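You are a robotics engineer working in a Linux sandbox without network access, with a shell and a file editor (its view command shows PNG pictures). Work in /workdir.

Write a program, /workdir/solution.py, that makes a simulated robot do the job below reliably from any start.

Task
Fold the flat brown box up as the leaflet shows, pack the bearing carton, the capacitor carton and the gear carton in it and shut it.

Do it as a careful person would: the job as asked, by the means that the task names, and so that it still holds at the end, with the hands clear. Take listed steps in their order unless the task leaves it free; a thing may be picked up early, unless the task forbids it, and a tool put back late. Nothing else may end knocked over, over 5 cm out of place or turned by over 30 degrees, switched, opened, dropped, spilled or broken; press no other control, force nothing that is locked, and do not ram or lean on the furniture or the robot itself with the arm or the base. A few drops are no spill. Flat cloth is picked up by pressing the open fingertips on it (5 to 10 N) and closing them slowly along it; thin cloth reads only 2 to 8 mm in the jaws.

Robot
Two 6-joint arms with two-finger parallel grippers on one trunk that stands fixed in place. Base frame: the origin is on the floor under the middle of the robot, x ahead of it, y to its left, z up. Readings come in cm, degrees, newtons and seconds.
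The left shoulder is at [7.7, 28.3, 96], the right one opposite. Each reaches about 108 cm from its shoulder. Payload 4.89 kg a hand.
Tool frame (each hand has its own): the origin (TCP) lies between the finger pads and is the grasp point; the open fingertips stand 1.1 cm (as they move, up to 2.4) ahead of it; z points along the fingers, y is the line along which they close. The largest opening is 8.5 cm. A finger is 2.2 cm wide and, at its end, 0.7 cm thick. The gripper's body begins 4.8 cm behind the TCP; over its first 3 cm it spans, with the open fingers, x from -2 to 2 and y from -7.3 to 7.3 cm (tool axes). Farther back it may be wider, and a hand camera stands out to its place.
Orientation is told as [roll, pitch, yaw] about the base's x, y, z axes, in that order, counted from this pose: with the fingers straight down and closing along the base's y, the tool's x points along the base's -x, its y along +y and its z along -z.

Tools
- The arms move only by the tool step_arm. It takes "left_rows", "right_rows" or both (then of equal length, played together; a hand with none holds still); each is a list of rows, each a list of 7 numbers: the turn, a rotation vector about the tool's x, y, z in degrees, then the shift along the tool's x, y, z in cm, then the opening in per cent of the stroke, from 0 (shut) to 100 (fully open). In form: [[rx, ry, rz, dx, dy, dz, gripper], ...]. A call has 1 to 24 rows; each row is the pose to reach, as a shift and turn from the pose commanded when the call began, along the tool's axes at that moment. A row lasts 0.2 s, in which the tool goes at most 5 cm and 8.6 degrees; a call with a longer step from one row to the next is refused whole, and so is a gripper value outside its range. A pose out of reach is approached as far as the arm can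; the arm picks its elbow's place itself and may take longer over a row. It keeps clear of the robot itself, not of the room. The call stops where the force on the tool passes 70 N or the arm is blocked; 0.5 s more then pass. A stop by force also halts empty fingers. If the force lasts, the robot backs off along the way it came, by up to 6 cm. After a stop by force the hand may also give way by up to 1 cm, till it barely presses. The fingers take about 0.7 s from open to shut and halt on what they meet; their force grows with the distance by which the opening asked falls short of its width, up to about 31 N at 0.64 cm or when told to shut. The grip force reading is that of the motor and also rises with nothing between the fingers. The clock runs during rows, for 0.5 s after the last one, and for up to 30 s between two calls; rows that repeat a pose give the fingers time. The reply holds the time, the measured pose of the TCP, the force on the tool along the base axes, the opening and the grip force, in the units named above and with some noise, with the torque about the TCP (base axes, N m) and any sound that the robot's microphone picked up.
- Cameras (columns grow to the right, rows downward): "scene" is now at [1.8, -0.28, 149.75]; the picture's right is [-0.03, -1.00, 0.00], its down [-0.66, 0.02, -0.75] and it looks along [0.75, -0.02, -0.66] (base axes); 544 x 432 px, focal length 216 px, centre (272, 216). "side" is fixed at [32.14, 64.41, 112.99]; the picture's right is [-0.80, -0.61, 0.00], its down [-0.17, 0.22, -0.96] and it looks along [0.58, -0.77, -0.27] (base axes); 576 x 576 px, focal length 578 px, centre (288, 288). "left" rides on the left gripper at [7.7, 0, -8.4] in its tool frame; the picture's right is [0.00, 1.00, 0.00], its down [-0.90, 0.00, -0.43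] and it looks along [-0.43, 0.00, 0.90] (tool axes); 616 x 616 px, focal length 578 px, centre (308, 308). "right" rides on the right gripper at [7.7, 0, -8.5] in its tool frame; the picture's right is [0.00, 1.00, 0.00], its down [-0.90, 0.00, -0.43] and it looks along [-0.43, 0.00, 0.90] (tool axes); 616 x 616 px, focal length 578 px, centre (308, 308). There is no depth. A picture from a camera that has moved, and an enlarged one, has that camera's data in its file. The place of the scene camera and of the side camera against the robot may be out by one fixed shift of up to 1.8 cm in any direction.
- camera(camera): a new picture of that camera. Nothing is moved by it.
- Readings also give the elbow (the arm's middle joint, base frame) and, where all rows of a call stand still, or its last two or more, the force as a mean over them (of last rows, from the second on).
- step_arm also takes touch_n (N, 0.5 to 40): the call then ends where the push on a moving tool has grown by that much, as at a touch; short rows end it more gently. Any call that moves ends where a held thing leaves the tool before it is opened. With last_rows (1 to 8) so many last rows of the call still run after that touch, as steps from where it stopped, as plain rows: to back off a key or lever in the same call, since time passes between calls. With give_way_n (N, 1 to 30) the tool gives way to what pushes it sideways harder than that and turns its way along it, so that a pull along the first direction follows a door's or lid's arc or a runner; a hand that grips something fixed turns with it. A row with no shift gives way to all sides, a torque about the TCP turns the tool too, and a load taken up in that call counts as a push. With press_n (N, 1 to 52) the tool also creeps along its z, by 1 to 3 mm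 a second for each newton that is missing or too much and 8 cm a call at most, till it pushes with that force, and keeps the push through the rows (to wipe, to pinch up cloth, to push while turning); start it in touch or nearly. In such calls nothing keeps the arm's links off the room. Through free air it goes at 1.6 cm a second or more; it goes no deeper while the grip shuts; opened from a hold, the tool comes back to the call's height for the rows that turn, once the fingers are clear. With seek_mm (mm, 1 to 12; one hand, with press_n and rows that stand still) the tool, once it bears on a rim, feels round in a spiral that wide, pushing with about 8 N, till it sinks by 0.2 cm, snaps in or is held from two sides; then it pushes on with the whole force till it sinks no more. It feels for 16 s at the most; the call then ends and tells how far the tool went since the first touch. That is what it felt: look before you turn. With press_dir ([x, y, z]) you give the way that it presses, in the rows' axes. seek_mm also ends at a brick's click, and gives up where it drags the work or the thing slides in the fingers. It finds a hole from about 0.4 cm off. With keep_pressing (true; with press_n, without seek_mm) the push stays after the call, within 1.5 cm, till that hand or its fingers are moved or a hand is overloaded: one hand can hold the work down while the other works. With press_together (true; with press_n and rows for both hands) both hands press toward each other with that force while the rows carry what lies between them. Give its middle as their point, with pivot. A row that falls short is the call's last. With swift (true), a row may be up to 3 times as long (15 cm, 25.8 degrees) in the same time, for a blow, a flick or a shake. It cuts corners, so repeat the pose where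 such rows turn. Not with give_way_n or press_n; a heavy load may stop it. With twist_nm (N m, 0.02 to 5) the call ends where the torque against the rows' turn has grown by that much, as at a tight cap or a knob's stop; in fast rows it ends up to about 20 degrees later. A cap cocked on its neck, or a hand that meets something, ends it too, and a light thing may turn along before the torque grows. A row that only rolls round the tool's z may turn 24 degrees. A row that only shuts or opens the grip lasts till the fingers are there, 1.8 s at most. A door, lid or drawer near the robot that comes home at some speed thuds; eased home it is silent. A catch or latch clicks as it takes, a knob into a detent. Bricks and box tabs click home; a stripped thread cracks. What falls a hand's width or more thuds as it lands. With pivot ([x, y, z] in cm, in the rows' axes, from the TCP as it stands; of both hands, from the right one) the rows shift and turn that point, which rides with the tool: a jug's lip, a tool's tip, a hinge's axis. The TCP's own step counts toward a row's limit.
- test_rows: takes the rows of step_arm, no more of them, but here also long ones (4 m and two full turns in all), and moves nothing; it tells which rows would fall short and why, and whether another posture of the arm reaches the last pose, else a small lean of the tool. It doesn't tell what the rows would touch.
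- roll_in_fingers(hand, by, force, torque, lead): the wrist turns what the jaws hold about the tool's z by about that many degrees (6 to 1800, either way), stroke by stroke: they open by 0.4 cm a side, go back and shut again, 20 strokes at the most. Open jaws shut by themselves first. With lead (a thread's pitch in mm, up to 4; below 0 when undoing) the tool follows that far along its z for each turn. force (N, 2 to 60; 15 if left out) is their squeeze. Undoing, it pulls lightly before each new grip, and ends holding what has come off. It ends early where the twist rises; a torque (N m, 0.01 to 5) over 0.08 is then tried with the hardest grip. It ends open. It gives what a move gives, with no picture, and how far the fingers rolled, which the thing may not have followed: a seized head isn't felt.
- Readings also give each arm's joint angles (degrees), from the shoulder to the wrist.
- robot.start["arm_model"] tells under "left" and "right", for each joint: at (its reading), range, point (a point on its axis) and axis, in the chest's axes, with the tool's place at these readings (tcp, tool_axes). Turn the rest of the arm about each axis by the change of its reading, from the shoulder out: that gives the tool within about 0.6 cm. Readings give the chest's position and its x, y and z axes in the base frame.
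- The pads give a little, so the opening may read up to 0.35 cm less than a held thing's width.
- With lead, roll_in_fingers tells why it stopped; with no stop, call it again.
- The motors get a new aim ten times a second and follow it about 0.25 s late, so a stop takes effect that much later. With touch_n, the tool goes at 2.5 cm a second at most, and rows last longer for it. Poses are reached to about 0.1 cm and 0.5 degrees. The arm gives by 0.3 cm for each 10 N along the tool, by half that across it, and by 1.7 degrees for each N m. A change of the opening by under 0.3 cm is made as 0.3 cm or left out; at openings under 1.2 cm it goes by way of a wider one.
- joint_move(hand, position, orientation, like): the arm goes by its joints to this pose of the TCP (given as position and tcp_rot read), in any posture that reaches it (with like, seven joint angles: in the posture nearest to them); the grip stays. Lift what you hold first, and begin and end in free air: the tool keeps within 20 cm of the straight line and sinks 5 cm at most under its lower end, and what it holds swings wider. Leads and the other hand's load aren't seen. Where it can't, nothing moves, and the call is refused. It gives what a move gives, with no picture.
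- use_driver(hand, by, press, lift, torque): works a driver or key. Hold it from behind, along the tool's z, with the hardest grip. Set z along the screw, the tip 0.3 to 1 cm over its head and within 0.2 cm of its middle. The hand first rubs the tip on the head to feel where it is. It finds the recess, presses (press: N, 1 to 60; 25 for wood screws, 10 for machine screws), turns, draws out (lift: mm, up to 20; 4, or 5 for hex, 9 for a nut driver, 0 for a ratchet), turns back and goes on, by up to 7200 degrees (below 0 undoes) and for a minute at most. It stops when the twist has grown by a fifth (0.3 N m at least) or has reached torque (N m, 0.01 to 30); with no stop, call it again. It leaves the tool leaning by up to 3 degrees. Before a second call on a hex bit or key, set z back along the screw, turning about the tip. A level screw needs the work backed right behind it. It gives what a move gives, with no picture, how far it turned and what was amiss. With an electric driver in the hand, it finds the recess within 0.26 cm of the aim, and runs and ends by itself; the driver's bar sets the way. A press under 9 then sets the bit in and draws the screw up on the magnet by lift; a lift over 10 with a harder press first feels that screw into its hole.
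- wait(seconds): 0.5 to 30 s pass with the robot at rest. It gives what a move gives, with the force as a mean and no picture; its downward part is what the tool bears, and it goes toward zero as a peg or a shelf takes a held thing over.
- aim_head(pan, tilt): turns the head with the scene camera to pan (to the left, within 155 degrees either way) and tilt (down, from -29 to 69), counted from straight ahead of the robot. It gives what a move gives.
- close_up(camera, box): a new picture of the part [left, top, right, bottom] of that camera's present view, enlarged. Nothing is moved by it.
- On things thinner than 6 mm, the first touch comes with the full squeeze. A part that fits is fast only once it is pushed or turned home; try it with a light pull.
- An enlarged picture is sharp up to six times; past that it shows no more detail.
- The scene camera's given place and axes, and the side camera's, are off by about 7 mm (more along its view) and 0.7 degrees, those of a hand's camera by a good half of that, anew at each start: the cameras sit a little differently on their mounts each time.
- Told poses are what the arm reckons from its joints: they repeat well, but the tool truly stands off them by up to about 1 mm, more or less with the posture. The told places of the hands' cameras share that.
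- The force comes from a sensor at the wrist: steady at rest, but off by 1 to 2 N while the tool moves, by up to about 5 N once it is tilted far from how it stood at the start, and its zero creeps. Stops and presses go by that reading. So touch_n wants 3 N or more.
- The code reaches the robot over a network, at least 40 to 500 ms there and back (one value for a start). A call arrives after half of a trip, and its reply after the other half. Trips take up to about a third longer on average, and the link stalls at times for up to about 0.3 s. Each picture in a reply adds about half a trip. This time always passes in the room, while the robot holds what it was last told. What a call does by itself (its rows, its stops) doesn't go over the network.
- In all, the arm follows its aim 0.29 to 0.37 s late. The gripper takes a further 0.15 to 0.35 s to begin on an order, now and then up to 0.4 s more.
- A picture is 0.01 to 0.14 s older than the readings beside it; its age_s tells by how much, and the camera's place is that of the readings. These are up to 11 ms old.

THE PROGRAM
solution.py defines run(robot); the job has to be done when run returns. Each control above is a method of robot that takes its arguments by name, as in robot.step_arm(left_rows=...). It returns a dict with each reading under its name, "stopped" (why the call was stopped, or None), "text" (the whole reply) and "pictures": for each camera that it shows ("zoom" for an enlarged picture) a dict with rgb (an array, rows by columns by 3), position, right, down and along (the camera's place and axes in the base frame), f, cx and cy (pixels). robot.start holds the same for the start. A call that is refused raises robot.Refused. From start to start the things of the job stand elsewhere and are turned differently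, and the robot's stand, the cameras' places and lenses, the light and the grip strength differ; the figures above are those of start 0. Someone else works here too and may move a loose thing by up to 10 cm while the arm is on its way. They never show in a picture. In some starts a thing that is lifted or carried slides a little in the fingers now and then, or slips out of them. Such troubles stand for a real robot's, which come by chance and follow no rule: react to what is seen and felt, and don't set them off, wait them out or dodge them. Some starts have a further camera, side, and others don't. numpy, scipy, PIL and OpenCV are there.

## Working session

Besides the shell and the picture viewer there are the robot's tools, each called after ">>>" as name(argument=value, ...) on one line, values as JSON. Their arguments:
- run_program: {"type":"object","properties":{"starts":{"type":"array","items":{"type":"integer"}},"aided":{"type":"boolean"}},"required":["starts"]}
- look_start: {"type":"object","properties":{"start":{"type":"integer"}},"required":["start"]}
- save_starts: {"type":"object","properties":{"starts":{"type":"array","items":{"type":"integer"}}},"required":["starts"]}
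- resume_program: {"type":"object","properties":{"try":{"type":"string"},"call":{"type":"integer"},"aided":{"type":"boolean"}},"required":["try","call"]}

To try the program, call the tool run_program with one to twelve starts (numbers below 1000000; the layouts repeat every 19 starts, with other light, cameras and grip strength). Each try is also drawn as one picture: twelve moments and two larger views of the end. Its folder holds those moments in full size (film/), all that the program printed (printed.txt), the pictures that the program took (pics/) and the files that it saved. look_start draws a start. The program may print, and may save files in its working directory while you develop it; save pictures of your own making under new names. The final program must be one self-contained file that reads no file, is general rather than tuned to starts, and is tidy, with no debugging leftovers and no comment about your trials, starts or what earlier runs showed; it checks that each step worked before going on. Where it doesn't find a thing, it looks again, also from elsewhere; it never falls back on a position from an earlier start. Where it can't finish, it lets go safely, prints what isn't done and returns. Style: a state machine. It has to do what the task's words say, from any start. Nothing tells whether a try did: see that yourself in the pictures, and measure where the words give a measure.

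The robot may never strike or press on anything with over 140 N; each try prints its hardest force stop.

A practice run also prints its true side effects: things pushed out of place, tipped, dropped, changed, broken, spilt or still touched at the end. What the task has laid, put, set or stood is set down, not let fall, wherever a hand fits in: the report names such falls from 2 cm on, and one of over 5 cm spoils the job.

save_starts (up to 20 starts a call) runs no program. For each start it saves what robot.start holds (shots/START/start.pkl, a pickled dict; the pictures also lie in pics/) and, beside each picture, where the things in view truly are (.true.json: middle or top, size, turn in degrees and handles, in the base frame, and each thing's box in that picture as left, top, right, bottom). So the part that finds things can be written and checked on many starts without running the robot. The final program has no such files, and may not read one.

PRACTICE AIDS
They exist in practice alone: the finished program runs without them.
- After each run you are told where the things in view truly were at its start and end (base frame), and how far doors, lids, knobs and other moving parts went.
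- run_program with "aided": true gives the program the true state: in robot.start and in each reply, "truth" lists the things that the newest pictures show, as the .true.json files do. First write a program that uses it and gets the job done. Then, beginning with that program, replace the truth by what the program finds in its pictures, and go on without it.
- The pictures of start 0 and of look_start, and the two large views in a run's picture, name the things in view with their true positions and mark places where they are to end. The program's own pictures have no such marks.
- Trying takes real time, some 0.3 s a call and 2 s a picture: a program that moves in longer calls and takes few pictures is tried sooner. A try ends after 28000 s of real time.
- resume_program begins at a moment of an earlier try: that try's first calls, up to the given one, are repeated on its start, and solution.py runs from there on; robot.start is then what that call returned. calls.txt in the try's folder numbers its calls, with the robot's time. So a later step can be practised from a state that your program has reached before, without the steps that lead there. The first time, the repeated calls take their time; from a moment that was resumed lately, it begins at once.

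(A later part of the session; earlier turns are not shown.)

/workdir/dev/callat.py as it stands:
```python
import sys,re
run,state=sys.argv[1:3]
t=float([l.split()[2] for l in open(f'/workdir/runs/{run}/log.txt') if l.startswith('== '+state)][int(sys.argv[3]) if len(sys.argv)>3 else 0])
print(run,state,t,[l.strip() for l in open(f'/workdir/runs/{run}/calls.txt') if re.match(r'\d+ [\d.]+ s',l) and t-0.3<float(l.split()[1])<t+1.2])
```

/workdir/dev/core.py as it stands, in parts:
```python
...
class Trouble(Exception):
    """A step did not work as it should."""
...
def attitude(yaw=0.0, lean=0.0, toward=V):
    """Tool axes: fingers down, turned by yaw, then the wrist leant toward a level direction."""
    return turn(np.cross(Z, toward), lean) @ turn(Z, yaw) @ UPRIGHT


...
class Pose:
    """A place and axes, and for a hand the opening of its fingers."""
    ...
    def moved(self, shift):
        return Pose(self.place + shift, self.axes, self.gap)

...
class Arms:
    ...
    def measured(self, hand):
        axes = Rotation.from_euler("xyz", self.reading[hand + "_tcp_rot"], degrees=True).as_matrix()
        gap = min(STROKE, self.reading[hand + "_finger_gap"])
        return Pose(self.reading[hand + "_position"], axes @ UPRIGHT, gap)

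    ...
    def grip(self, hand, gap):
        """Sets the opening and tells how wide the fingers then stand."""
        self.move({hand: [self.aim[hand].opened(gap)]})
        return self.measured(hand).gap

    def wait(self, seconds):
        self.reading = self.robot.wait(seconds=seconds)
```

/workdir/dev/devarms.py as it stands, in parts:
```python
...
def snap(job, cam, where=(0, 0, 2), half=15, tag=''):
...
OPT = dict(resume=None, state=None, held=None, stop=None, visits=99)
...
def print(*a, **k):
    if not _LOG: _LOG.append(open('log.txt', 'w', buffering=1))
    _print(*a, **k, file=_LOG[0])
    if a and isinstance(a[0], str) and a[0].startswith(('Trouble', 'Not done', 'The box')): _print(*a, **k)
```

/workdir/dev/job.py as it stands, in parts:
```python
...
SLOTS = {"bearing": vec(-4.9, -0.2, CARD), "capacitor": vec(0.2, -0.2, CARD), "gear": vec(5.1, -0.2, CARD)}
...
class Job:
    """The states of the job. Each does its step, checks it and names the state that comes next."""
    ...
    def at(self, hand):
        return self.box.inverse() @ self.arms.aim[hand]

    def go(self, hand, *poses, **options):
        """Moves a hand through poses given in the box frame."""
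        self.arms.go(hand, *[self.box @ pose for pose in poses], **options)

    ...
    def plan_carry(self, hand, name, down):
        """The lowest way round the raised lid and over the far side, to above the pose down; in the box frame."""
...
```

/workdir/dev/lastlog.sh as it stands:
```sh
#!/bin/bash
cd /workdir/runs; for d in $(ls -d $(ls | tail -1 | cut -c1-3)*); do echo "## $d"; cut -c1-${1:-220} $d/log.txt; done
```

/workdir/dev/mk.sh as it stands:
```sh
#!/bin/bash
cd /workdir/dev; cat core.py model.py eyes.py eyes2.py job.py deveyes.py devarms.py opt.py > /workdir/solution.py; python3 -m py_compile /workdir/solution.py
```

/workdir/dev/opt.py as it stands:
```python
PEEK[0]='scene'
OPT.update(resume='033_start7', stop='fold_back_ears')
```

>>> resume_program(try="033_start7", call=109, aided=true)

```text
start 7: the program ran to its end; ended at 338 s after 27 calls; force stops 0; side effects: none; picture: runs/040_start7/film.png
truly, at the start (base frame, cm): flat brown box middle [69.6, 4.2, 76.1], turned 159.0 degrees; bearing carton middle [90.3, 13.3, 77.2], turned -93.0 degrees; flat brown box inside top [69.6, 4.0, 76.3], turned 159.0 degrees; capacitor carton middle [90.5, 3.5, 77.3], turned -71.0 degrees; gear carton middle [87.4, -6.7, 77.1], turned -90.0 degrees; test block lid middle [87.3, 40.0, 79.0], turned to -0.0 degrees (shut 0.0, open 100.0); flat brown box right lid wing middle [52.8, -11.9, 76.1], turned to 0.0 degrees (shut 90.0, open 0.0); quick-connect test block middle [88.0, 40.0, 78.1], turned -90.0 degrees; flat brown box lid flap middle [59.0, -24.1, 76.1], turned to 0.0 degrees (shut 90.0, open 0.0); flat brown box lid middle [62.4, -15.1, 76.1], turned to 0.0 degrees (shut 90.0, open 0.0); flat brown box inner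 wall middle [75.3, 19.1, 76.1], turned to 0.0 degrees (shut 90.0, open 0.0); flat brown box right back ear middle [55.6, -1.8, 76.1], turned to 0.0 degrees (shut 90.0, open 0.0); flat brown box right front ear middle [63.1, 18.1, 76.1], turned to -0.0 degrees (shut 90.0, open 0.0); flat brown box back wall middle [65.9, -5.7, 76.1], turned to -0.0 degrees (shut 90.0, open 0.0); flat brown box wall top middle [74.3, 16.6, 76.1], turned to -0.0 degrees (shut 90.0, open 0.0); flat brown box left lid wing middle [71.6, -19.0, 76.1], turned to 0.0 degrees (shut 90.0, open 0.0)
truly, at the end (base frame, cm): flat brown box middle [65.1, 16.2, 76.1], turned -180.0 degrees; bearing carton middle [90.3, 13.3, 77.2], turned -93.0 degrees; flat brown box inside top [65.1, 16.0, 76.3], turned -180.0 degrees; capacitor carton middle [90.5, 3.5, 77.3], turned -71.0 degrees; gear carton middle [87.4, -6.7, 77.1], turned -90.0 degrees; flat brown box left back ear middle [74.3, 5.7, 78.5], turned to -10.2 degrees (shut 90.0, open 0.0); flat brown box back wall middle [65.1, 5.6, 76.2], turned to 0.0 degrees (shut 90.0, open 0.0); flat brown box left side middle [73.8, 16.2, 78.6], turned to 89.3 degrees (shut 90.0, open 0.0); flat brown box lid middle [65.1, -4.4, 76.2], turned to -0.0 degrees (shut 90.0, open 0.0); flat brown box left lid wing middle [75.2, -4.7, 76.2], turned to 0.0 degrees (shut 90.0, open 0.0); flat brown box right back ear middle [55.6, 5.8, 78.5], turned to -17.6 degrees (shut 90.0, open 0.0); flat brown box right side middle [56.4, 16.2, 78.6], turned to 89.3 degrees (shut 90.0, open 0.0); flat brown box wall top middle [65.1, 24.0, 81.0], turned to 88.2 degrees (shut 90.0, open 0.0); flat brown box left front ear middle [70.8, 24.0, 78.6], turned to 89.6 degrees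 (shut 90.0, open 0.0); flat brown box inner wall middle [65.1, 23.7, 78.6], turned to 90.9 degrees (shut 90.0, open 0.0); flat brown box front wall middle [65.1, 24.4, 78.6], turned to 89.4 degrees (shut 90.0, open 0.0)
truly, parts that move: test block lid turns from 0 (shut) to 100 (open) degrees: -0 at the start, -0 to -0 on the way, -0 at the end; flat brown box right lid wing turns from 90 (shut) to 0 (open) degrees: 0 at the start, 0 to 0 on the way, -0 at the end; flat brown box lid flap turns from 90 (shut) to 0 (open) degrees: 0 at the start, 0 to 0 on the way, -0 at the end; flat brown box lid turns from 90 (shut) to 0 (open) degrees: 0 at the start, -0.3 to 0.1 on the way, -0 at the end; flat brown box inner wall turns from 90 (shut) to 0 (open) degrees: 0 at the start, 0 to 122.9 on the way, 90.9 at the end; flat brown box right back ear turns from 90 (shut) to 0 (open) degrees: 0 at the start, -35.1 to 0.2 on the way, -17.6 at the end; flat brown box right front ear turns from 90 (shut) to 0 (open) degrees: -0 at the start, -35.1 to 163.1 on the way, 89.6 at the end; flat brown box back wall turns from 90 (shut) to 0 (open) degrees: -0 at the start, -1.2 to 0.3 on the way, 0 at the end
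```

```bash
/workdir/dev/lastlog.sh 200
```

```text
## 040_start7
resumed lock_front_wall 288.9 289.4
== lock_front_wall 289.4
   NOTE 300.4 ['stopped in row 14 (left hand): the held thing left the tool; the commanded pose is now the measured one']
rolled t=305.1 | l tip[-4.92  7.76  2.85] e[ 0.06 -0.16  0.39] F[ 0.93 -7.05  5.96] g0.99 | r tip[ 0.03 -2.89  0.37] e[ 0.37 -0.08 -0.13] F[ 2.36 -3.61 25.07] g0.0
     >  box[-0.18  0.01 -0.02] yaw -1.0 tilt 0 nS=88 fS=88 nFE=90 fFE=90 nBE=-18 fBE=-10 FW=91 WT=58 IW=122 unseen:FLAP,nW,fW
pressed t=321.9 | l tip[-4.94  7.74  2.84] e[ 0.03 -0.12  0.38] F[1.66 1.57 0.4 ] g0.95 | r tip[5.65 7.84 5.34] e[ 0.12 -0.23 -0.26] F[-3.05 -5.79 20.3 ] g0.0
     >  box[-0.18  0.01  0.08] yaw -1.0 tilt 0 nS=88 fS=88 nFE=90 fFE=90 nBE=-18 fBE=-10 FW=90 WT=61 IW=118 BW=-1 unseen:LID,FLAP,nW,fW
slid t=323.8 | l tip[-4.94  7.74  2.81] e[ 0.03 -0.12  0.8 ] F[0.12 2.61 8.  ] g0.99 | r tip[5.66 7.83 5.29] e[ 0.13 -0.24 -0.31] F[-2.67 -7.09 25.2 ] g0.0
     >  box[-0.08  0.01  0.08] yaw 0.0 tilt 0 nS=88 fS=88 nFE=90 fFE=90 nBE=-18 fBE=-10 FW=90 WT=66 IW=114 unseen:LID,FLAP,nW,fW
   NOTE 326.4 ['heard: click, click']
pressed t=326.4 | l tip[-4.91  7.79  2.66] e[ 0.05 -0.07  0.65] F[1.15 3.24 5.52] g1.06 | r tip[5.77 7.69 4.9 ] e[ 0.24 -0.4  -0.72] F[ -4.8  -11.48  34.59] g0.0
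     >  box[-0.08  0.01  0.18] yaw 0.0 tilt 1 nS=89 fS=89 nFE=90 fFE=90 nBE=-18 fBE=-10 FW=90 WT=81 IW=99 BW=-1 unseen:LID,FLAP,nW,fW
slid t=328.3 | l tip[-4.87  7.79  2.55] e[ 0.09 -0.07  0.99] F[-0.9   3.17 13.3 ] g1.06 | r tip[5.78 7.68 4.84] e[ 0.25 -0.41 -0.77] F[ -4.66 -13.66  35.4 ] g0.0
     >  box[0.02 0.01 0.18] yaw 0.0 tilt 1 nS=89 fS=89 nFE=90 fFE=90 nBE=-18 fBE=-10 FW=90 WT=89 IW=91 BW=-1 unseen:LID,FLAP,nW,fW
     look#0 [65.24 16.14 76.12] -0.1 err[ 0.14 -0.06  0.12] -0.13 q0.38 0.34 fw=90/89 iw=179/179  2.4s
     >  box[-0.14  0.06 -0.02] yaw 0.0 tilt 0 nS=89 fS=89 fFE=90 nBE=-18 fBE=-10 FW=89 WT=88 IW=91 unseen:nFE,FLAP,nW
== fold_back_ears 334.9
```

```bash
cd /workdir/dev && python3 callat.py 033_start7 find_carton; cat > x_drop.py <<'EOF'
DROPS = []
_put = Job.put_carton_in
def put(self):
    if not DROPS: return _put(self)
    u = DROPS.pop(0)
    if u is None: return _put(self)
    name, hand, held = self.waiting[0], self.carrier, self.at(self.carrier)
    axes = attitude(0, min(22, np.degrees(np.arccos(min(1, -held.axes[2, 2])))), -U)
    down = Pose(SLOTS[name] - axes @ self.carton_in_hand.place, axes, held.gap)
    way = self.plan_carry(hand, name, down)
    over = way[-2]; du = u - (over @ self.carton_in_hand.place)[0]
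    first = way[:-3] if held.place[0] > 11 else way[:1]
    self.go(hand, *first, over.moved(du * U), pace=2.0, swing=5.0)
    self.arms.grip(hand, self.arms.measured(hand).gap + 1.5); self.arms.wait(1)
    print('DROPPED at', u); snap(self, hand); self.carrier = None
    raise Trouble('test drop')
Job.put_carton_in = put
TRIES = 12
EOF
cat x_drop.py > opt.py; cat >> opt.py <<'EOF'
OPT.update(resume='033_start7', stop='shut_lid')
DROPS += [8.2, 9.2, None, 8.6, 7.4, None, 8.3, 7.0]
EOF
./mk.sh
```

```text
033_start7 find_carton 599.0 ['230 599.0 s step_arm']
```

```bash
cd /workdir/dev && cat opt.py; echo ----; cat mk.sh final.sh lastlog.sh; echo ----; wc -l core.py model.py eyes.py eyes2.py job.py
```

```text
DROPS = []
_put = Job.put_carton_in
def put(self):
    if not DROPS: return _put(self)
    u = DROPS.pop(0)
    if u is None: return _put(self)
    name, hand, held = self.waiting[0], self.carrier, self.at(self.carrier)
    axes = attitude(0, min(22, np.degrees(np.arccos(min(1, -held.axes[2, 2])))), -U)
    down = Pose(SLOTS[name] - axes @ self.carton_in_hand.place, axes, held.gap)
    way = self.plan_carry(hand, name, down)
    over = way[-2]; du = u - (over @ self.carton_in_hand.place)[0]
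    first = way[:-3] if held.place[0] > 11 else way[:1]
    self.go(hand, *first, over.moved(du * U), pace=2.0, swing=5.0)
    self.arms.grip(hand, self.arms.measured(hand).gap + 1.5); self.arms.wait(1)
    print('DROPPED at', u); snap(self, hand); self.carrier = None
    raise Trouble('test drop')
Job.put_carton_in = put
TRIES = 12
OPT.update(resume='033_start7', stop='shut_lid')
DROPS += [8.2, 9.2, None, 8.6, 7.4, None, 8.3, 7.0]
----
#!/bin/bash
cd /workdir/dev; cat core.py model.py eyes.py eyes2.py job.py deveyes.py devarms.py opt.py > /workdir/solution.py; python3 -m py_compile /workdir/solution.py
#!/bin/bash
cd /workdir/dev; cat core.py model.py eyes.py eyes2.py job.py | grep -v '#DEV' > /workdir/solution.py
python3 -m py_compile /workdir/solution.py && python3 lint.py /workdir/solution.py
#!/bin/bash
cd /workdir/runs; for d in $(ls -d $(ls | tail -1 | cut -c1-3)*); do echo "## $d"; cut -c1-${1:-220} $d/log.txt; done
----
  271 core.py
  137 model.py
  212 eyes.py
  222 eyes2.py
  600 job.py
 1442 total
```

```bash
cd /workdir/dev && cat job.py
```

```text
# ---------------------------------------------------------------- the job

SLOTS = {"bearing": vec(-4.9, -0.2, CARD), "capacitor": vec(0.2, -0.2, CARD), "gear": vec(5.1, -0.2, CARD)}
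POSTS = (22, -15), (0, 0), (20, 10), (20, -38), (2, -26), (2, 22)  # where to look for a carton, in this order
PARKED = {LEFT: tip_at(vec(-6, 26, 24), UPRIGHT), RIGHT: tip_at(vec(-6, -44, 24), UPRIGHT)}
BLANK_ENDS = {LEFT: (vec(0, 18.2, 0), -V), RIGHT: (vec(0, -32.3, 0), V)}
WORK_PLACE = 72.3, 16.5  # as far out as the arms can fold, and so far left that the raised lid leaves room to pick
OTHER = {LEFT: RIGHT, RIGHT: LEFT}
TRIES = 6


def side_on(point, push):
    """The pose of upright shut fingers with their flat side, which does not climb a cut edge, at a point."""
    return tip_against(point, attitude(90 * push[1]), push)


def on_front_wall(lean=35):
    """The left hand's pose with the end of its fingers on the front wall's outer top corner."""
    axes = attitude(-90, lean, V)
    return tip_at(vec(0, 8.3, 5.1) - 0.35 * axes[:, 0], axes)


def behind_lid(wall, lid, radius, lean):
    """The right hand's pose with its fingertips on the lid's outer face."""
    return Crease.of("lid", {"back wall": wall}).tip_on(lid, radius, attitude(90, lean, -V))


def inner_crease(wall, roll):
    """The inner wall's crease, with its angles counted from the bench."""
    crease = Crease.of("inner wall", {"front wall": wall, "inner wall": roll})
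    return Crease(crease.point, crease.length, V)


def above(grasp, height=10.0):
    """The pose from which a grasp is approached: half way back along the fingers, the rest straight up."""
    drawn = grasp.drawn_back(min(5.0, height / 2))
    return drawn.moved((grasp.place[2] + height - drawn.place[2]) * Z)


def between(*states, count=6):
    """Even steps through a list of states, without the first."""
    return [state for a, b in zip(states, states[1:]) for state in np.linspace(a, b, count + 1)[1:]]


HOLDS = {
    "floor": (RIGHT, tip_at(vec(0, -3, CARD + 0.35), attitude(0, 35, -V)), 26),
    "front wall": (LEFT, on_front_wall(), 22),
    "lid": (LEFT, tip_at(vec(0, -15.5, CARD + 0.45), attitude(-90, 25, V)), 28),
}


class Job:
    """The states of the job. Each does its step, checks it and names the state that comes next."""

    def __init__(self, robot):
        self.arms = Arms(robot)
        self.eyes = Eyes(robot, self.arms)
        self.box = None
        self.angles = {name: 0.0 for name in RANGES}
        self.unsure = set()  # creases that were worked on since the last look
        self.last_worked, self.worked = set(), set()
        self.bench_edge = None
        self.locked = False
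        self.held_at = None
        self.cartons = {}
        self.waiting = list(CARTONS)
        self.carrier = self.carton_in_hand = None

    # ------------------------------------------------------------ moving and looking

    def at(self, hand):
        return self.box.inverse() @ self.arms.aim[hand]

    def go(self, hand, *poses, **options):
        """Moves a hand through poses given in the box frame."""
        self.arms.go(hand, *[self.box @ pose for pose in poses], **options)

    def feel(self, hand, shift, **options):
        return self.arms.feel(hand, self.box.axes @ shift, **options)

    def way(self, hand, goal, height):
        """Up and across to above the goal, with the fingertips no lower than height; in the base frame."""
        here = self.at(hand)
        way = [here.moved((height - here.tip[2]) * Z)] if here.tip[2] < height - 0.5 else []
        return [self.box @ pose for pose in way + [goal.moved(max(0.0, height - goal.tip[2]) * Z)]]

    def travel(self, hand, goal, height=9.0):
        """Goes to the goal over the box, feeling its way down for the last stretch."""
        self.arms.fly({hand: self.way(hand, goal, height)})
        if goal.tip[2] < height:
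            self.go(hand, goal, pace=0.5, touch_n=8)

    def park(self, *hands):
        self.arms.fly({hand: self.way(hand, PARKED[hand], 12) for hand in hands})

    def look(self, hand, u=0.0, v=0.0, axes=UPRIGHT):
        """Takes a hand's camera over a point of the box and measures where the box and its panels are."""
        self.travel(hand, tip_at(vec(u, v, 2), axes).drawn_back(21), height=12)
        self.measure(hand)

    def measure(self, hand):
        self.worked |= self.unsure
        self.box, self.angles = self.eyes.measure(hand, self.box, self.angles, self.unsure, self.worked)
        self.last_worked, self.unsure = self.unsure or self.last_worked, set()

    def expect(self, name, low, high=180):
        if not low <= self.angles[name] <= high:
            raise Trouble(f"the {name} stands at {self.angles[name]:.0f} degrees")

    def hold(self, place):
        """Presses the box down with one hand, which goes on pressing while the other works."""
        if self.held_at != place:
            hand, pose, force = HOLDS[place]
            self.held_at = None
            self.travel(hand, pose.moved(0.8 * Z))
            if not self.feel(hand, -1.5 * Z, force=4, pace=0.2):
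                raise Trouble(f"the {place} is not under the holding hand")
            self.arms.press(hand, force)
            self.held_at = place

    def let_go(self):
        """Sets down what is carried and takes both hands off the box, the holding one last."""
        if self.carrier and self.arms.measured(self.carrier).gap > self.arms.aim[self.carrier].gap + 0.5:
            self.arms.feel(self.carrier, -25 * Z, pace=0.4)
        for hand in (LEFT, RIGHT) if self.held_at == "floor" else (RIGHT, LEFT):
            gap = self.arms.measured(hand).gap
            if gap > 0.15:  # a front wall that is not locked springs open, and would wedge in narrow jaws
                self.arms.grip(hand, min(STROKE, gap + 1.5) if self.locked else STROKE)
            if self.box and self.at(hand).tip[2] < 21:
                self.arms.move({hand: [self.arms.aim[hand].drawn_back(8)]}, pace=2.0)
        self.held_at = self.carrier = None
        if self.box:
            self.park(*HANDS)

    # ------------------------------------------------------------ ways of folding

    def touch_bench(self, hand):
        """Lowers the fingertips to just over the bench, or to its level where they are beyond its edge."""
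        touched = self.feel(hand, -(self.at(hand).tip[2] + 0.3) * Z)
        self.go(hand, self.at(hand).moved((0.04 if touched else 0.25) * Z))

    def pry_up(self, hand, crease, squeeze=0.75, angle=53):
        """Lifts a panel that lies flat, by the friction of the fingertips on its cut edge."""
        edge = crease.back(0, crease.length)
        self.travel(hand, side_on(edge + 0.8 * crease.out + 0.7 * Z, -crease.out))
        self.touch_bench(hand)
        if not self.feel(hand, -1.6 * crease.out):
            raise Trouble("a panel's edge is not where it was seen")
        show(self, 'edge', [hand])  #DEV
        start, radius = self.at(hand), crease.length - squeeze
        arc = [start.moved(radius * crease.along(angle * share) - crease.length * crease.out)
               for share in (0, 0, 0.15, 0.35, 0.55, 0.78, 1, 1)]
        self.go(hand, *arc, *[arc[-1].moved(by * crease.along(angle)) for by in (0.4, squeeze + 1.5)], pace=4.5)

    def sweep(self, hand, crease, rest, angle, seconds):
        """Folds a panel that stands off by rest degrees up to angle, holds it there and lets it go."""
        self.travel(hand, crease.pushing(rest).moved(1.3 * crease.out), height=7)
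        self.go(hand, *[crease.pushing(a) for a in steps(rest, angle, 9)], pace=1.0)
        self.arms.wait(seconds)
        show(self, 'swept', [hand]); self.peek()  #DEV
        away = crease.pushing(90).moved((crease.length * cos(0.58 * angle - 14) + 0.5) * crease.out)
        self.go(hand, *[crease.pushing(a) for a in steps(angle, 90, 14)], away, away.moved(4 * Z), pace=1.5)

    def fold_flat_panel(self, hand, name, place, wanted, angle, seconds, pry_v=0.0, sweep_v=0.0):
        """Pries a panel off the bench and folds it past square, so far that it springs back to wanted."""
        if self.angles[name] >= wanted:
            return
        self.hold(place)
        crease = Crease.of(name, self.angles, v=pry_v)
        spot = 0.5 * crease.point[0], crease.point[1]
        if self.angles[name] < 11:
            self.unsure.add(name)
            self.pry_up(hand, crease)
            self.look(hand, *spot)
            self.expect(name, 11)
        self.unsure |= family({name})
        self.sweep(hand, Crease.of(name, self.angles, v=sweep_v), self.angles[name] - 3, angle, seconds)
        self.look(hand, *spot)
        self.expect(name, wanted)

    def swing_ear(self, hand, side, end, axes):
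        """Swings an ear in round its upright crease, well past square."""
        name = f"{NAME[side]} {end} ear"
        self.unsure |= {name, f"{NAME[side]} side"}
        crease = Crease.of(name, self.angles, u=10.05 * side)
        radius = crease.length - 1.2
        self.travel(hand, crease.tip_on(0, radius, axes).moved(2.8 * side * U), height=7)
        self.go(hand, *[crease.tip_on(a, radius, axes) for a in [*steps(0, 165, 10), *[165] * 10]], pace=1.5)
        back = [crease.tip_on(a, radius, axes) for a in steps(165, 75, 15)]
        self.go(hand, *back, back[-1].moved(5 * Z), pace=1.5)

    def square_side(self, side):
        """Nudges a side back upright, which the folding of its ear has leant outward."""
        crease = Crease.of(f"{NAME[side]} side", self.angles, v=1.0)
        clear, home = (tip_against(crease.back(a, 3.4), UPRIGHT, -crease.out) for a in (58, 97))
        self.travel(LEFT, clear, height=6.5)
        self.go(LEFT, *[home] * 6, clear, clear.moved(4 * Z), pace=0.6)

    # ------------------------------------------------------------ states: folding

    def survey(self):
        """Finds the blank and the bench's edge, and learns how the cameras sit on their mounts."""
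        self.arms.fly({hand: [Pose([48, y, self.arms.aim[hand].place[2] + 3], UPRIGHT)]
                       for hand, y in ((LEFT, 42), (RIGHT, -42))})
        self.box = self.eyes.find_blank()
        views = [self.eyes.close_up(self.box @ vec(0, -7, 0), 34)]
        for yaw, lean, outward in ((-80, 24, 1.0), (80, 10, 0.0), (0, 10, 0.0)):
            poses = {hand: tip_at(vec(0, v, 0), attitude(way * yaw, lean, way * outward * V - U)).drawn_back(23)
                     for hand, v, way in ((LEFT, 9, 1), (RIGHT, -22, -1))}
            self.arms.fly({hand: [self.box @ pose] for hand, pose in poses.items()})
            views += [self.eyes.view(hand) for hand in HANDS]
        self.box = self.eyes.calibrate(views, self.box)
        self.bench_edge = self.eyes.find_bench_edge(self.box)
        return "place_blank"

    def place_blank(self):
        """Takes the blank lightly between the fingertips at its two ends and slides it to the work place."""
        def beside(hand, gap, height):
            end, inward = BLANK_ENDS[hand]
            return side_on(end - gap * inward + height * Z, inward)

        def squeeze(gap):
            self.arms.fly({hand: [self.box @ beside(hand, gap, level[hand])] * 4 for hand in HANDS}, pace=0.7)
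            return (self.arms.force(LEFT) - self.arms.force(RIGHT)) @ self.box.axes[:, 1] / 2

        self.arms.fly({hand: self.way(hand, beside(hand, 1.8, 0), 6) for hand in HANDS})
        was = self.box
        self.measure(LEFT)
        if max(np.linalg.norm(was @ end - self.box @ end) for end, _ in BLANK_ENDS.values()) > 1.5:
            raise Trouble("the blank has been moved")
        if self.arms.move({hand: [self.box @ beside(hand, 1.8, 1.2)] for hand in HANDS}, pace=0.5, touch_n=8):
            raise Trouble("something lies beside the blank")
        felt = {hand: self.arms.aim[hand].tip[2] for hand in HANDS if self.feel(hand, -2.2 * Z, pace=0.15)}
        if not felt:
            raise Trouble("the bench is not at the height where it was seen")
        self.box = self.eyes.settle(self.box, np.mean(list(felt.values())))
        level = {hand: felt.get(hand, self.box.place[2]) - self.box.place[2] + 0.05 for hand in HANDS}
        show(self, 'bench'); print(felt)  #DEV
        squeeze(1.8)
        idle = squeeze(0.5)
        gap = next((gap for gap in np.arange(0.05, -0.5, -0.05) if squeeze(gap) - idle > 2), None)
        show(self, f'squeezed {gap} {idle}')  #DEV
        if gap is None:
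            raise Trouble("the blank is not between the hands")
        goal = level_pose(min(self.bench_edge + 11, WORK_PLACE[0]), WORK_PLACE[1], self.box.place[2], 0)
        self.arms.fly({hand: [pose @ beside(hand, gap, level[hand]) for pose in self.box.toward(goal, 16)] for hand in HANDS})
        self.box = goal
        show(self, 'carried')  #DEV
        self.arms.fly({hand: [goal @ beside(hand, 0.9, height) for height in (level[hand], 10)] for hand in HANDS}, pace=2.5)
        self.look(LEFT)
        off = goal.inverse() @ self.box
        if abs(off.place[0]) > 1.2 or abs(off.place[1]) > 2 or abs(off.yaw) > 3:
            raise Trouble("the blank slipped on the way")
        return "fold_sides"

    def fold_sides(self):
        for word in NAME.values():
            self.fold_flat_panel(LEFT, f"{word} side", "floor", 81, 153, 25, pry_v=1.0, sweep_v=1.0)
        return "fold_front_ears"

    def fold_front_ears(self):
        self.hold("floor")
        for side, word in NAME.items():
            if self.angles[f"{word} front ear"] < 78:
                self.swing_ear(LEFT, side, "front", UPRIGHT)
                self.square_side(side)
                self.look(LEFT, 3 * side, 5)
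                self.expect(f"{word} front ear", 78)
        return "raise_front_wall"

    def raise_front_wall(self):
        """Pries the inner wall off the bench and sweeps it over the front wall, to break in their creases."""
        self.hold("floor")
        if self.angles["inner wall"] + self.angles["front wall"] < 11:
            self.unsure.add("inner wall")
            self.pry_up(LEFT, Crease(vec(0, 13.3, HALF), 4.9, V), squeeze=0.65, angle=65)
            self.look(LEFT, 0, 13)
            self.expect("inner wall", 11)
        self.unsure |= {"front wall", "inner wall"}
        states = (0, 16), (4, 45), (18, 72), (55, 75), (88, 80), (90, 105)
        way = [inner_crease(wall, roll).pushing(wall + roll) for wall, roll in [states[0], *between(*states, count=4)]]
        self.travel(LEFT, way[0].moved(1.3 * V))
        self.go(LEFT, *way, *way[-1:] * 5, pace=0.9)
        self.go(LEFT, *way[:-14:-1], way[-13].moved(3 * V + 5 * Z), pace=1.5)
        self.look(LEFT, 0, 10)
        self.expect("front wall", 30)
        return "lock_front_wall"

    def roll_inner_wall(self):
        """Rolls the inner wall over the ears with the left jaws.

        The inner finger slides toward the crease as it pushes, which keeps the tabs clear of the floor.
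        """
        def wide(v, z):
            return tip_at(vec(-5, v, z), attitude(0, 55, V), STROKE, finger=1)

        def jaws(roll):
< truncated lines 300-312 >
...pose.tip - self.arms.measured(LEFT).tip) for pose in way]):]
        if self.arms.grip(LEFT, 0) > 1.2:  # the tabs are caught on the floor: rocking the jaws draws them up
            show(self, 'jammed'); self.peek()  #DEV
            rocked, level = (tip_at(vec(-5, 7.7, z), attitude(0, lean, V)) for z, lean in ((2.4, 20), (3.0, 0)))
            self.go(LEFT, rocked, rocked, level, pace=0.5, swing=4.0)
        show(self, 'rolled'); self.peek()  #DEV
        if not 0.7 < self.arms.grip(LEFT, 0.62) < 1.2:
            raise Trouble("the front wall is not in the jaws")

    def press_tabs_home(self):
        """Presses on the wall's top while the left jaws stroke it downward. Tells whether the tabs clicked."""
        self.held_at = None
        axes = attitude(90, 42, -V)
        wall = (self.box.inverse() @ self.arms.measured(LEFT)).place[1]
        self.travel(RIGHT, tip_at(vec(5.5, 0, 8), axes), height=8)
        self.go(RIGHT, tip_at(vec(5.5, wall - 0.4, 6.3) - 1.1 * axes[:, 0], axes), pace=0.5, touch_n=8)
        if not self.feel(RIGHT, -1.8 * Z, force=4, pace=0.2):
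            raise Trouble("the front wall is not under the right hand")
        heard = ""
        for force in (26, 38, 46, 52):
            self.arms.press(RIGHT, force)
            heard += self.arms.reading["text"]
            show(self, 'pressed'); self.peek()  #DEV
            self.go(LEFT, self.at(LEFT).moved(-0.45 * Z), pace=0.1)
            heard += self.arms.reading["text"]
            show(self, 'slid'); self.peek()  #DEV
            if "click" in heard and force > 30:
                break
        off = self.at(RIGHT).moved(5 * Z)
        self.arms.fly({RIGHT: [self.box @ off, self.box @ off.moved(3 * Z - 16 * V)]}, pace=2.5)
        self.arms.grip(LEFT, 3.0)
        return "click" in heard

    def lock_front_wall(self):
        self.hold("floor")
        self.unsure |= {"front wall", "inner wall"}
        self.roll_inner_wall()
        self.locked |= self.press_tabs_home()
        self.angles.update({"front wall": 90, "inner wall": 180})
        self.look(LEFT, 0, 4)
        self.peek()  #DEV
        self.expect("front wall", 84)
        self.expect("inner wall", 168, 195)
        if not self.locked:
            raise Trouble("the tabs have not clicked into their slots")
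        return "fold_back_ears"

    def fold_back_ears(self):
        self.hold("front wall")
        axes = attitude(0, 10, -V)
        for side, word in reversed(NAME.items()):
            if self.angles[f"{word} back ear"] < 78:
                self.swing_ear(RIGHT, side, "back", axes)
                self.look(RIGHT, 2 * side, -8, axes)
                self.expect(f"{word} back ear", 78)
        return "fold_lid_edges"

    def fold_lid_edges(self):
        """Folds the flap and the wings while the bench backs the lid. The flap is left springy, to hold the lid shut."""
        self.travel(RIGHT, tip_at(vec(0, -32, 16), UPRIGHT))
        self.fold_flat_panel(RIGHT, "flap", "lid", 42, 110, 0.5)
        for word in NAME.values():
            self.fold_flat_panel(RIGHT, f"{word} wing", "lid", 83, 163, 3, pry_v=-19.4, sweep_v=-23.0)
        return "raise_back_wall"

    def raise_back_wall(self):
        """Takes the near wing in the jaws and swings the back wall up by it, with the lid."""
        def by_wing(wall, gap=0.0):
            lid = panel_poses(ORIGIN, {"back wall": wall})["lid"]
            return lid @ tip_at(vec(-8.15, -22.0, 1.75), attitude(-90, 55, -V)).opened(gap)

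        rest = self.angles["back wall"]
        if rest < 25:
            self.hold("front wall")
            self.unsure |= {"back wall", "lid"}
            self.travel(RIGHT, by_wing(rest, 3.5), height=by_wing(rest).tip[2] + 6)
            if not 0.1 < self.arms.grip(RIGHT, 0) < 0.7:
                raise Trouble("the wing is not in the jaws")
            self.go(RIGHT, *[by_wing(wall) for wall in steps(rest, 88, 4)])
            self.arms.wait(25)
            self.go(RIGHT, *[by_wing(wall) for wall in steps(88, 52, 5)])
            self.arms.grip(RIGHT, 3.5)
            self.go(RIGHT, by_wing(52, 3.5).drawn_back(9))
            self.look(RIGHT, -4, -12, attitude(-60, 8, -V))
            self.expect("back wall", 25)
        self.held_at = None
        self.park(*HANDS)
        return "find_carton"

    # ------------------------------------------------------------ states: packing and shutting

    def room(self, hand, way, name):
        """How near the arm comes to the box and the other cartons at poses in the base frame; less than any if out of reach."""
        things = [pose @ PANELS[part].rim for part, pose in panel_poses(self.box, self.angles).items() if part != "floor"]
        things = np.vstack(things + [carton.rim() for other, carton in self.cartons.items() if other != name])
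        postures = [self.arms.posture(hand, pose) for pose in way]
        if any(posture is None for posture in postures):
            return -np.inf
        balls = np.vstack([self.arms.balls(hand, posture, way[0].gap) for posture in postures])
        return (np.linalg.norm(things[:, None] - balls[:, :3], axis=2) - balls[:, 3]).min()

    def plan_grasp(self, name):
        """The hand, its pose and the width to take a carton by: its ends if it can be, leant as the reach asks for."""
        carton, plans = self.cartons[name], []
        for hand, crosswise in product(HANDS, (0, 1)):
            yaw = (carton.pose.yaw + 90 * crosswise + 90) % 180 - 90
            toward, width = turn(Z, yaw) @ -U, carton.size[1 - crosswise]
            for lean in range(0, 43, 3):
                grasp = tip_at(carton.pose.place + (0.45 + 1.1 * sin(lean)) * Z - 0.8 * sin(lean) * toward,
                               attitude(yaw, lean, toward), width).opened(width + 1.8)
                if (room := self.room(hand, [grasp, above(grasp)], name)) > -np.inf:
                    awkward = lean + abs(yaw) / 4 + 12 * (hand == RIGHT) + 40 * crosswise * np.ptp(carton.size[:2])
                    cost = awkward - 25 * min(room, 1.2)
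                    plans.append((cost, hand, grasp if room > 0 else grasp.opened(width + 0.9), width))
                    print('   plan', hand, crosswise, round(yaw), lean, round(room, 1), round(cost))  #DEV
                    break
        if not plans:
            raise Trouble(f"the {name} carton is out of reach")
        return min(plans, key=lambda plan: plan[0])[1:]

    def plan_carry(self, hand, name, down):
        """The lowest way round the raised lid and over the far side, to above the pose down; in the box frame."""
        ways = []
        for height, axes in product((8.5, 11, 15, 19, 23), (down.axes, attitude(0, 24, -U))):
            lifted = above(self.at(hand), height)
            gate = Pose(down.place + vec(13, -2, height + 0.5) - SLOTS[name], axes, down.gap)
            way = [lifted, *lifted.toward(gate, 6), *gate.toward(down.moved(height * Z), 2), down.moved(5.5 * Z)]
            ways.append((self.room(hand, [self.box @ pose for pose in way], name), way))
            if ways[-1][0] > 1:
                break
        print('   carry', [round(w[0], 2) for w in ways])  #DEV
        return max(ways, key=lambda way: way[0])[1]

    def spot(self, name, view, middle, half):
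        """Notes where a view shows a carton. Tells whether it does."""
        carton = self.eyes.find_carton(name, view, middle, half, self.bench_edge)
        if carton:
            self.cartons[name] = carton
        return carton is not None

    def in_slot(self, name):
        corners = self.box.inverse() @ self.cartons[name].rim()
        return bool(np.abs(corners[:, 0]).max() < 7.9 and np.abs(corners[:, 1] + 0.5).max() < 6.9 and corners[:, 2].max() < 4.8
                    and abs(corners[:, 0].mean() - SLOTS[name][0]) < 1.1)

    def find_carton(self):
        """Looks for the next carton behind the box, then in it and all round it."""
        name = self.waiting[0]
        for u, v in POSTS:
            point = self.box @ vec(u, v, 0)
            hand = LEFT if point[1] > -5 else RIGHT
            post = tip_at(vec(u, v, 0), attitude(0, np.clip(point[0] - 68, 0, 30), -U)).drawn_back(30)
            self.arms.fly({hand: self.way(hand, post, 24), OTHER[hand]: self.way(OTHER[hand], PARKED[OTHER[hand]], 24)})
            view = self.eyes.view(hand)
            if [self.spot(other, view, point, 25) for other in self.waiting][0]:
                return "check_carton" if self.in_slot(name) else "pick_carton"
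        raise Trouble(f"the {name} carton is nowhere to be seen")

    def pick_carton(self):
        """Takes the carton, after a last look from close by."""
        name = self.waiting[0]
        hand, grasp, width = self.plan_grasp(name)
        self.arms.fly({OTHER[hand]: self.way(OTHER[hand], PARKED[OTHER[hand]], 24)})
        self.arms.fly({hand: self.way(hand, self.box.inverse() @ above(grasp), 22)})
        self.arms.go(hand, above(grasp), pace=0.5, touch_n=8)
        was = self.cartons[name]
        if not self.spot(name, self.eyes.view(hand), was.pose.place, 12) or not self.cartons[name].lies_like(was):
            raise Trouble(f"the {name} carton has been moved")
        carton = self.cartons[name]
        grasp = carton.pose @ (was.pose.inverse() @ grasp)
        self.arms.fly({hand: [above(grasp), above(grasp, 4.0)]}, pace=2.0)
        self.arms.go(hand, grasp, pace=0.5, touch_n=5)
        gap = self.arms.grip(hand, width - 1.2)
        show(self, 'gripped', [hand]); snap(self, hand)  #DEV
        if abs(gap - width + 0.1) > 0.5:
            raise Trouble(f"the {name} carton is not in the jaws")
        self.carrier, self.carton_in_hand = hand, self.arms.aim[hand].inverse() @ carton.pose
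        return "put_carton_in"

    def put_carton_in(self):
        name, hand, held = self.waiting[0], self.carrier, self.at(self.carrier)
        axes = attitude(0, min(22, np.degrees(np.arccos(min(1, -held.axes[2, 2])))), -U)
        down = Pose(SLOTS[name] - axes @ self.carton_in_hand.place, axes, held.gap)
        self.go(hand, *self.plan_carry(hand, name, down), pace=2.0, swing=5.0)
        show(self, 'over', [hand]); snap(self, hand); self.peek()  #DEV
        if not self.feel(hand, -6.3 * Z, force=4, pace=0.3) or self.at(hand).place[2] > down.place[2] + 1.9:
            raise Trouble(f"the {name} carton does not come down on the box's floor")
        show(self, 'down', [hand]); self.peek()  #DEV
        self.arms.grip(hand, self.arms.measured(hand).gap + 1.0)
        self.carrier = None
        self.go(hand, self.at(hand).drawn_back(3), self.at(hand).drawn_back(3).moved(9 * Z), pace=1.5)
        return "check_carton"

    def check_carton(self):
        """Looks into the box, where all that was packed so far has to lie in its place."""
        self.arms.fly({RIGHT: self.way(RIGHT, PARKED[RIGHT], 24)})
        self.look(LEFT, -1, 0, attitude(0, 4, V))
        view = self.eyes.view(LEFT)
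        packed = [name for name in CARTONS if name not in self.waiting[1:]]
        amiss = [name for name in packed if not (self.spot(name, view, self.box @ SLOTS[name], 10) and self.in_slot(name))]
        self.waiting = amiss + self.waiting[1:]
        if amiss:
            raise Trouble(f"the {amiss[0]} carton does not lie in its place")
        return "find_carton" if self.waiting else "shut_lid"

    def shut_lid(self):
        """The right hand lowers the lid while the left one holds the box and tucks the flap in."""
        def lower(*states, pace=0.5):
            self.go(RIGHT, *[behind_lid(*state) for state in between(*states)], pace=pace, touch_n=14)
            show(self, 'lowered'); self.peek()  #DEV

        self.travel(RIGHT, PARKED[RIGHT], height=24)
        self.hold("front wall")
        self.measure(RIGHT)
        self.unsure = {"back wall", "lid", "flap"}
        wall, lid = self.angles["back wall"] - 10, self.angles["lid"]
        start = behind_lid(wall, lid, 12.5, 55)
        self.travel(RIGHT, start.moved(-9 * V), height=20)
        self.go(RIGHT, start)
        lower((wall, lid, 12.5, 55), (70, lid, 11, 55), (90, lid, 8.5, 50), (90, 64, 9.5, 32))
        slip = self.at(LEFT).place - on_front_wall().place
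        self.arms.press(LEFT, 15, *[self.box @ on_front_wall(lean).moved(slip) for lean in steps(35, 0, 3)])
        lower((90, 64, 9.5, 32), (90, 78, 9.7, 30), pace=0.4)
        self.held_at = None
        off = self.at(LEFT).moved(2.5 * Z)
        self.arms.fly({LEFT: [self.box @ off, self.box @ off.moved(4 * Z + 16 * V)]}, pace=1.5)
        show(self, 'left'); self.peek()  #DEV
        lower((90, 78, 9.7, 30), (90, 92, 10, 15), pace=0.3)
        self.arms.wait(4)
        self.go(RIGHT, self.at(RIGHT).moved(2 * Z), pace=0.4)
        self.angles.update({"back wall": 88, "lid": 92, "flap": 88})
        self.unsure = {"lid", "near wing", "far wing"}
        self.look(RIGHT, 0, -2, attitude(90, 0))
        self.expect("lid", 89, 100)
        for word in NAME.values():
            self.expect(f"{word} wing", 45)
        return "withdraw"

    def withdraw(self):
        self.park(*HANDS)
        return None

    def recover(self, state):
        """Lets go after a trouble and looks at the box anew. Names the state to go on with."""
        self.let_go()
        if state in ("survey", "place_blank"):
            return "survey"
        self.unsure |= self.last_worked | (self.worked & {"back wall"})
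        self.look(LEFT)
        return "find_carton" if state.endswith(("carton", "carton_in")) else state


STEPS = {
    "survey": "finding the blank",
    "place_blank": "laying the blank ready",
    "fold_sides": "folding up the sides",
    "fold_front_ears": "turning in the front ears",
    "raise_front_wall": "raising the front wall",
    "lock_front_wall": "locking the front wall",
    "fold_back_ears": "turning in the back ears",
    "fold_lid_edges": "folding the lid's flap and wings",
    "raise_back_wall": "raising the back wall",
    "find_carton": "finding the cartons",
    "pick_carton": "picking the cartons",
    "put_carton_in": "putting the cartons in",
    "check_carton": "checking the cartons",
    "shut_lid": "shutting the lid",
    "withdraw": "taking the hands away",
}


def run(robot):
    dev_prepare(robot)  #DEV
    job, state, troubled, failures = Job(robot), "survey", False, Counter()
    job, state = dev_start(job, state)  #DEV
    while state and failures[state] < TRIES:
        try:
            if dev_state(job, state, troubled): return  #DEV
            state, troubled = job.recover(state) if troubled else getattr(job, state)(), False
        except (Trouble, robot.Refused) as trouble:
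            print(f"Trouble with {STEPS[state]}: {trouble}.")
            failures[state] += 1
            troubled = True
    if state:
        with suppress(Trouble, robot.Refused):
            job.let_go()
        print("Not done:", ", ".join(list(STEPS.values())[list(STEPS).index(state):]) + ".")
    else:
        print("The box is folded, packed and shut.")
```

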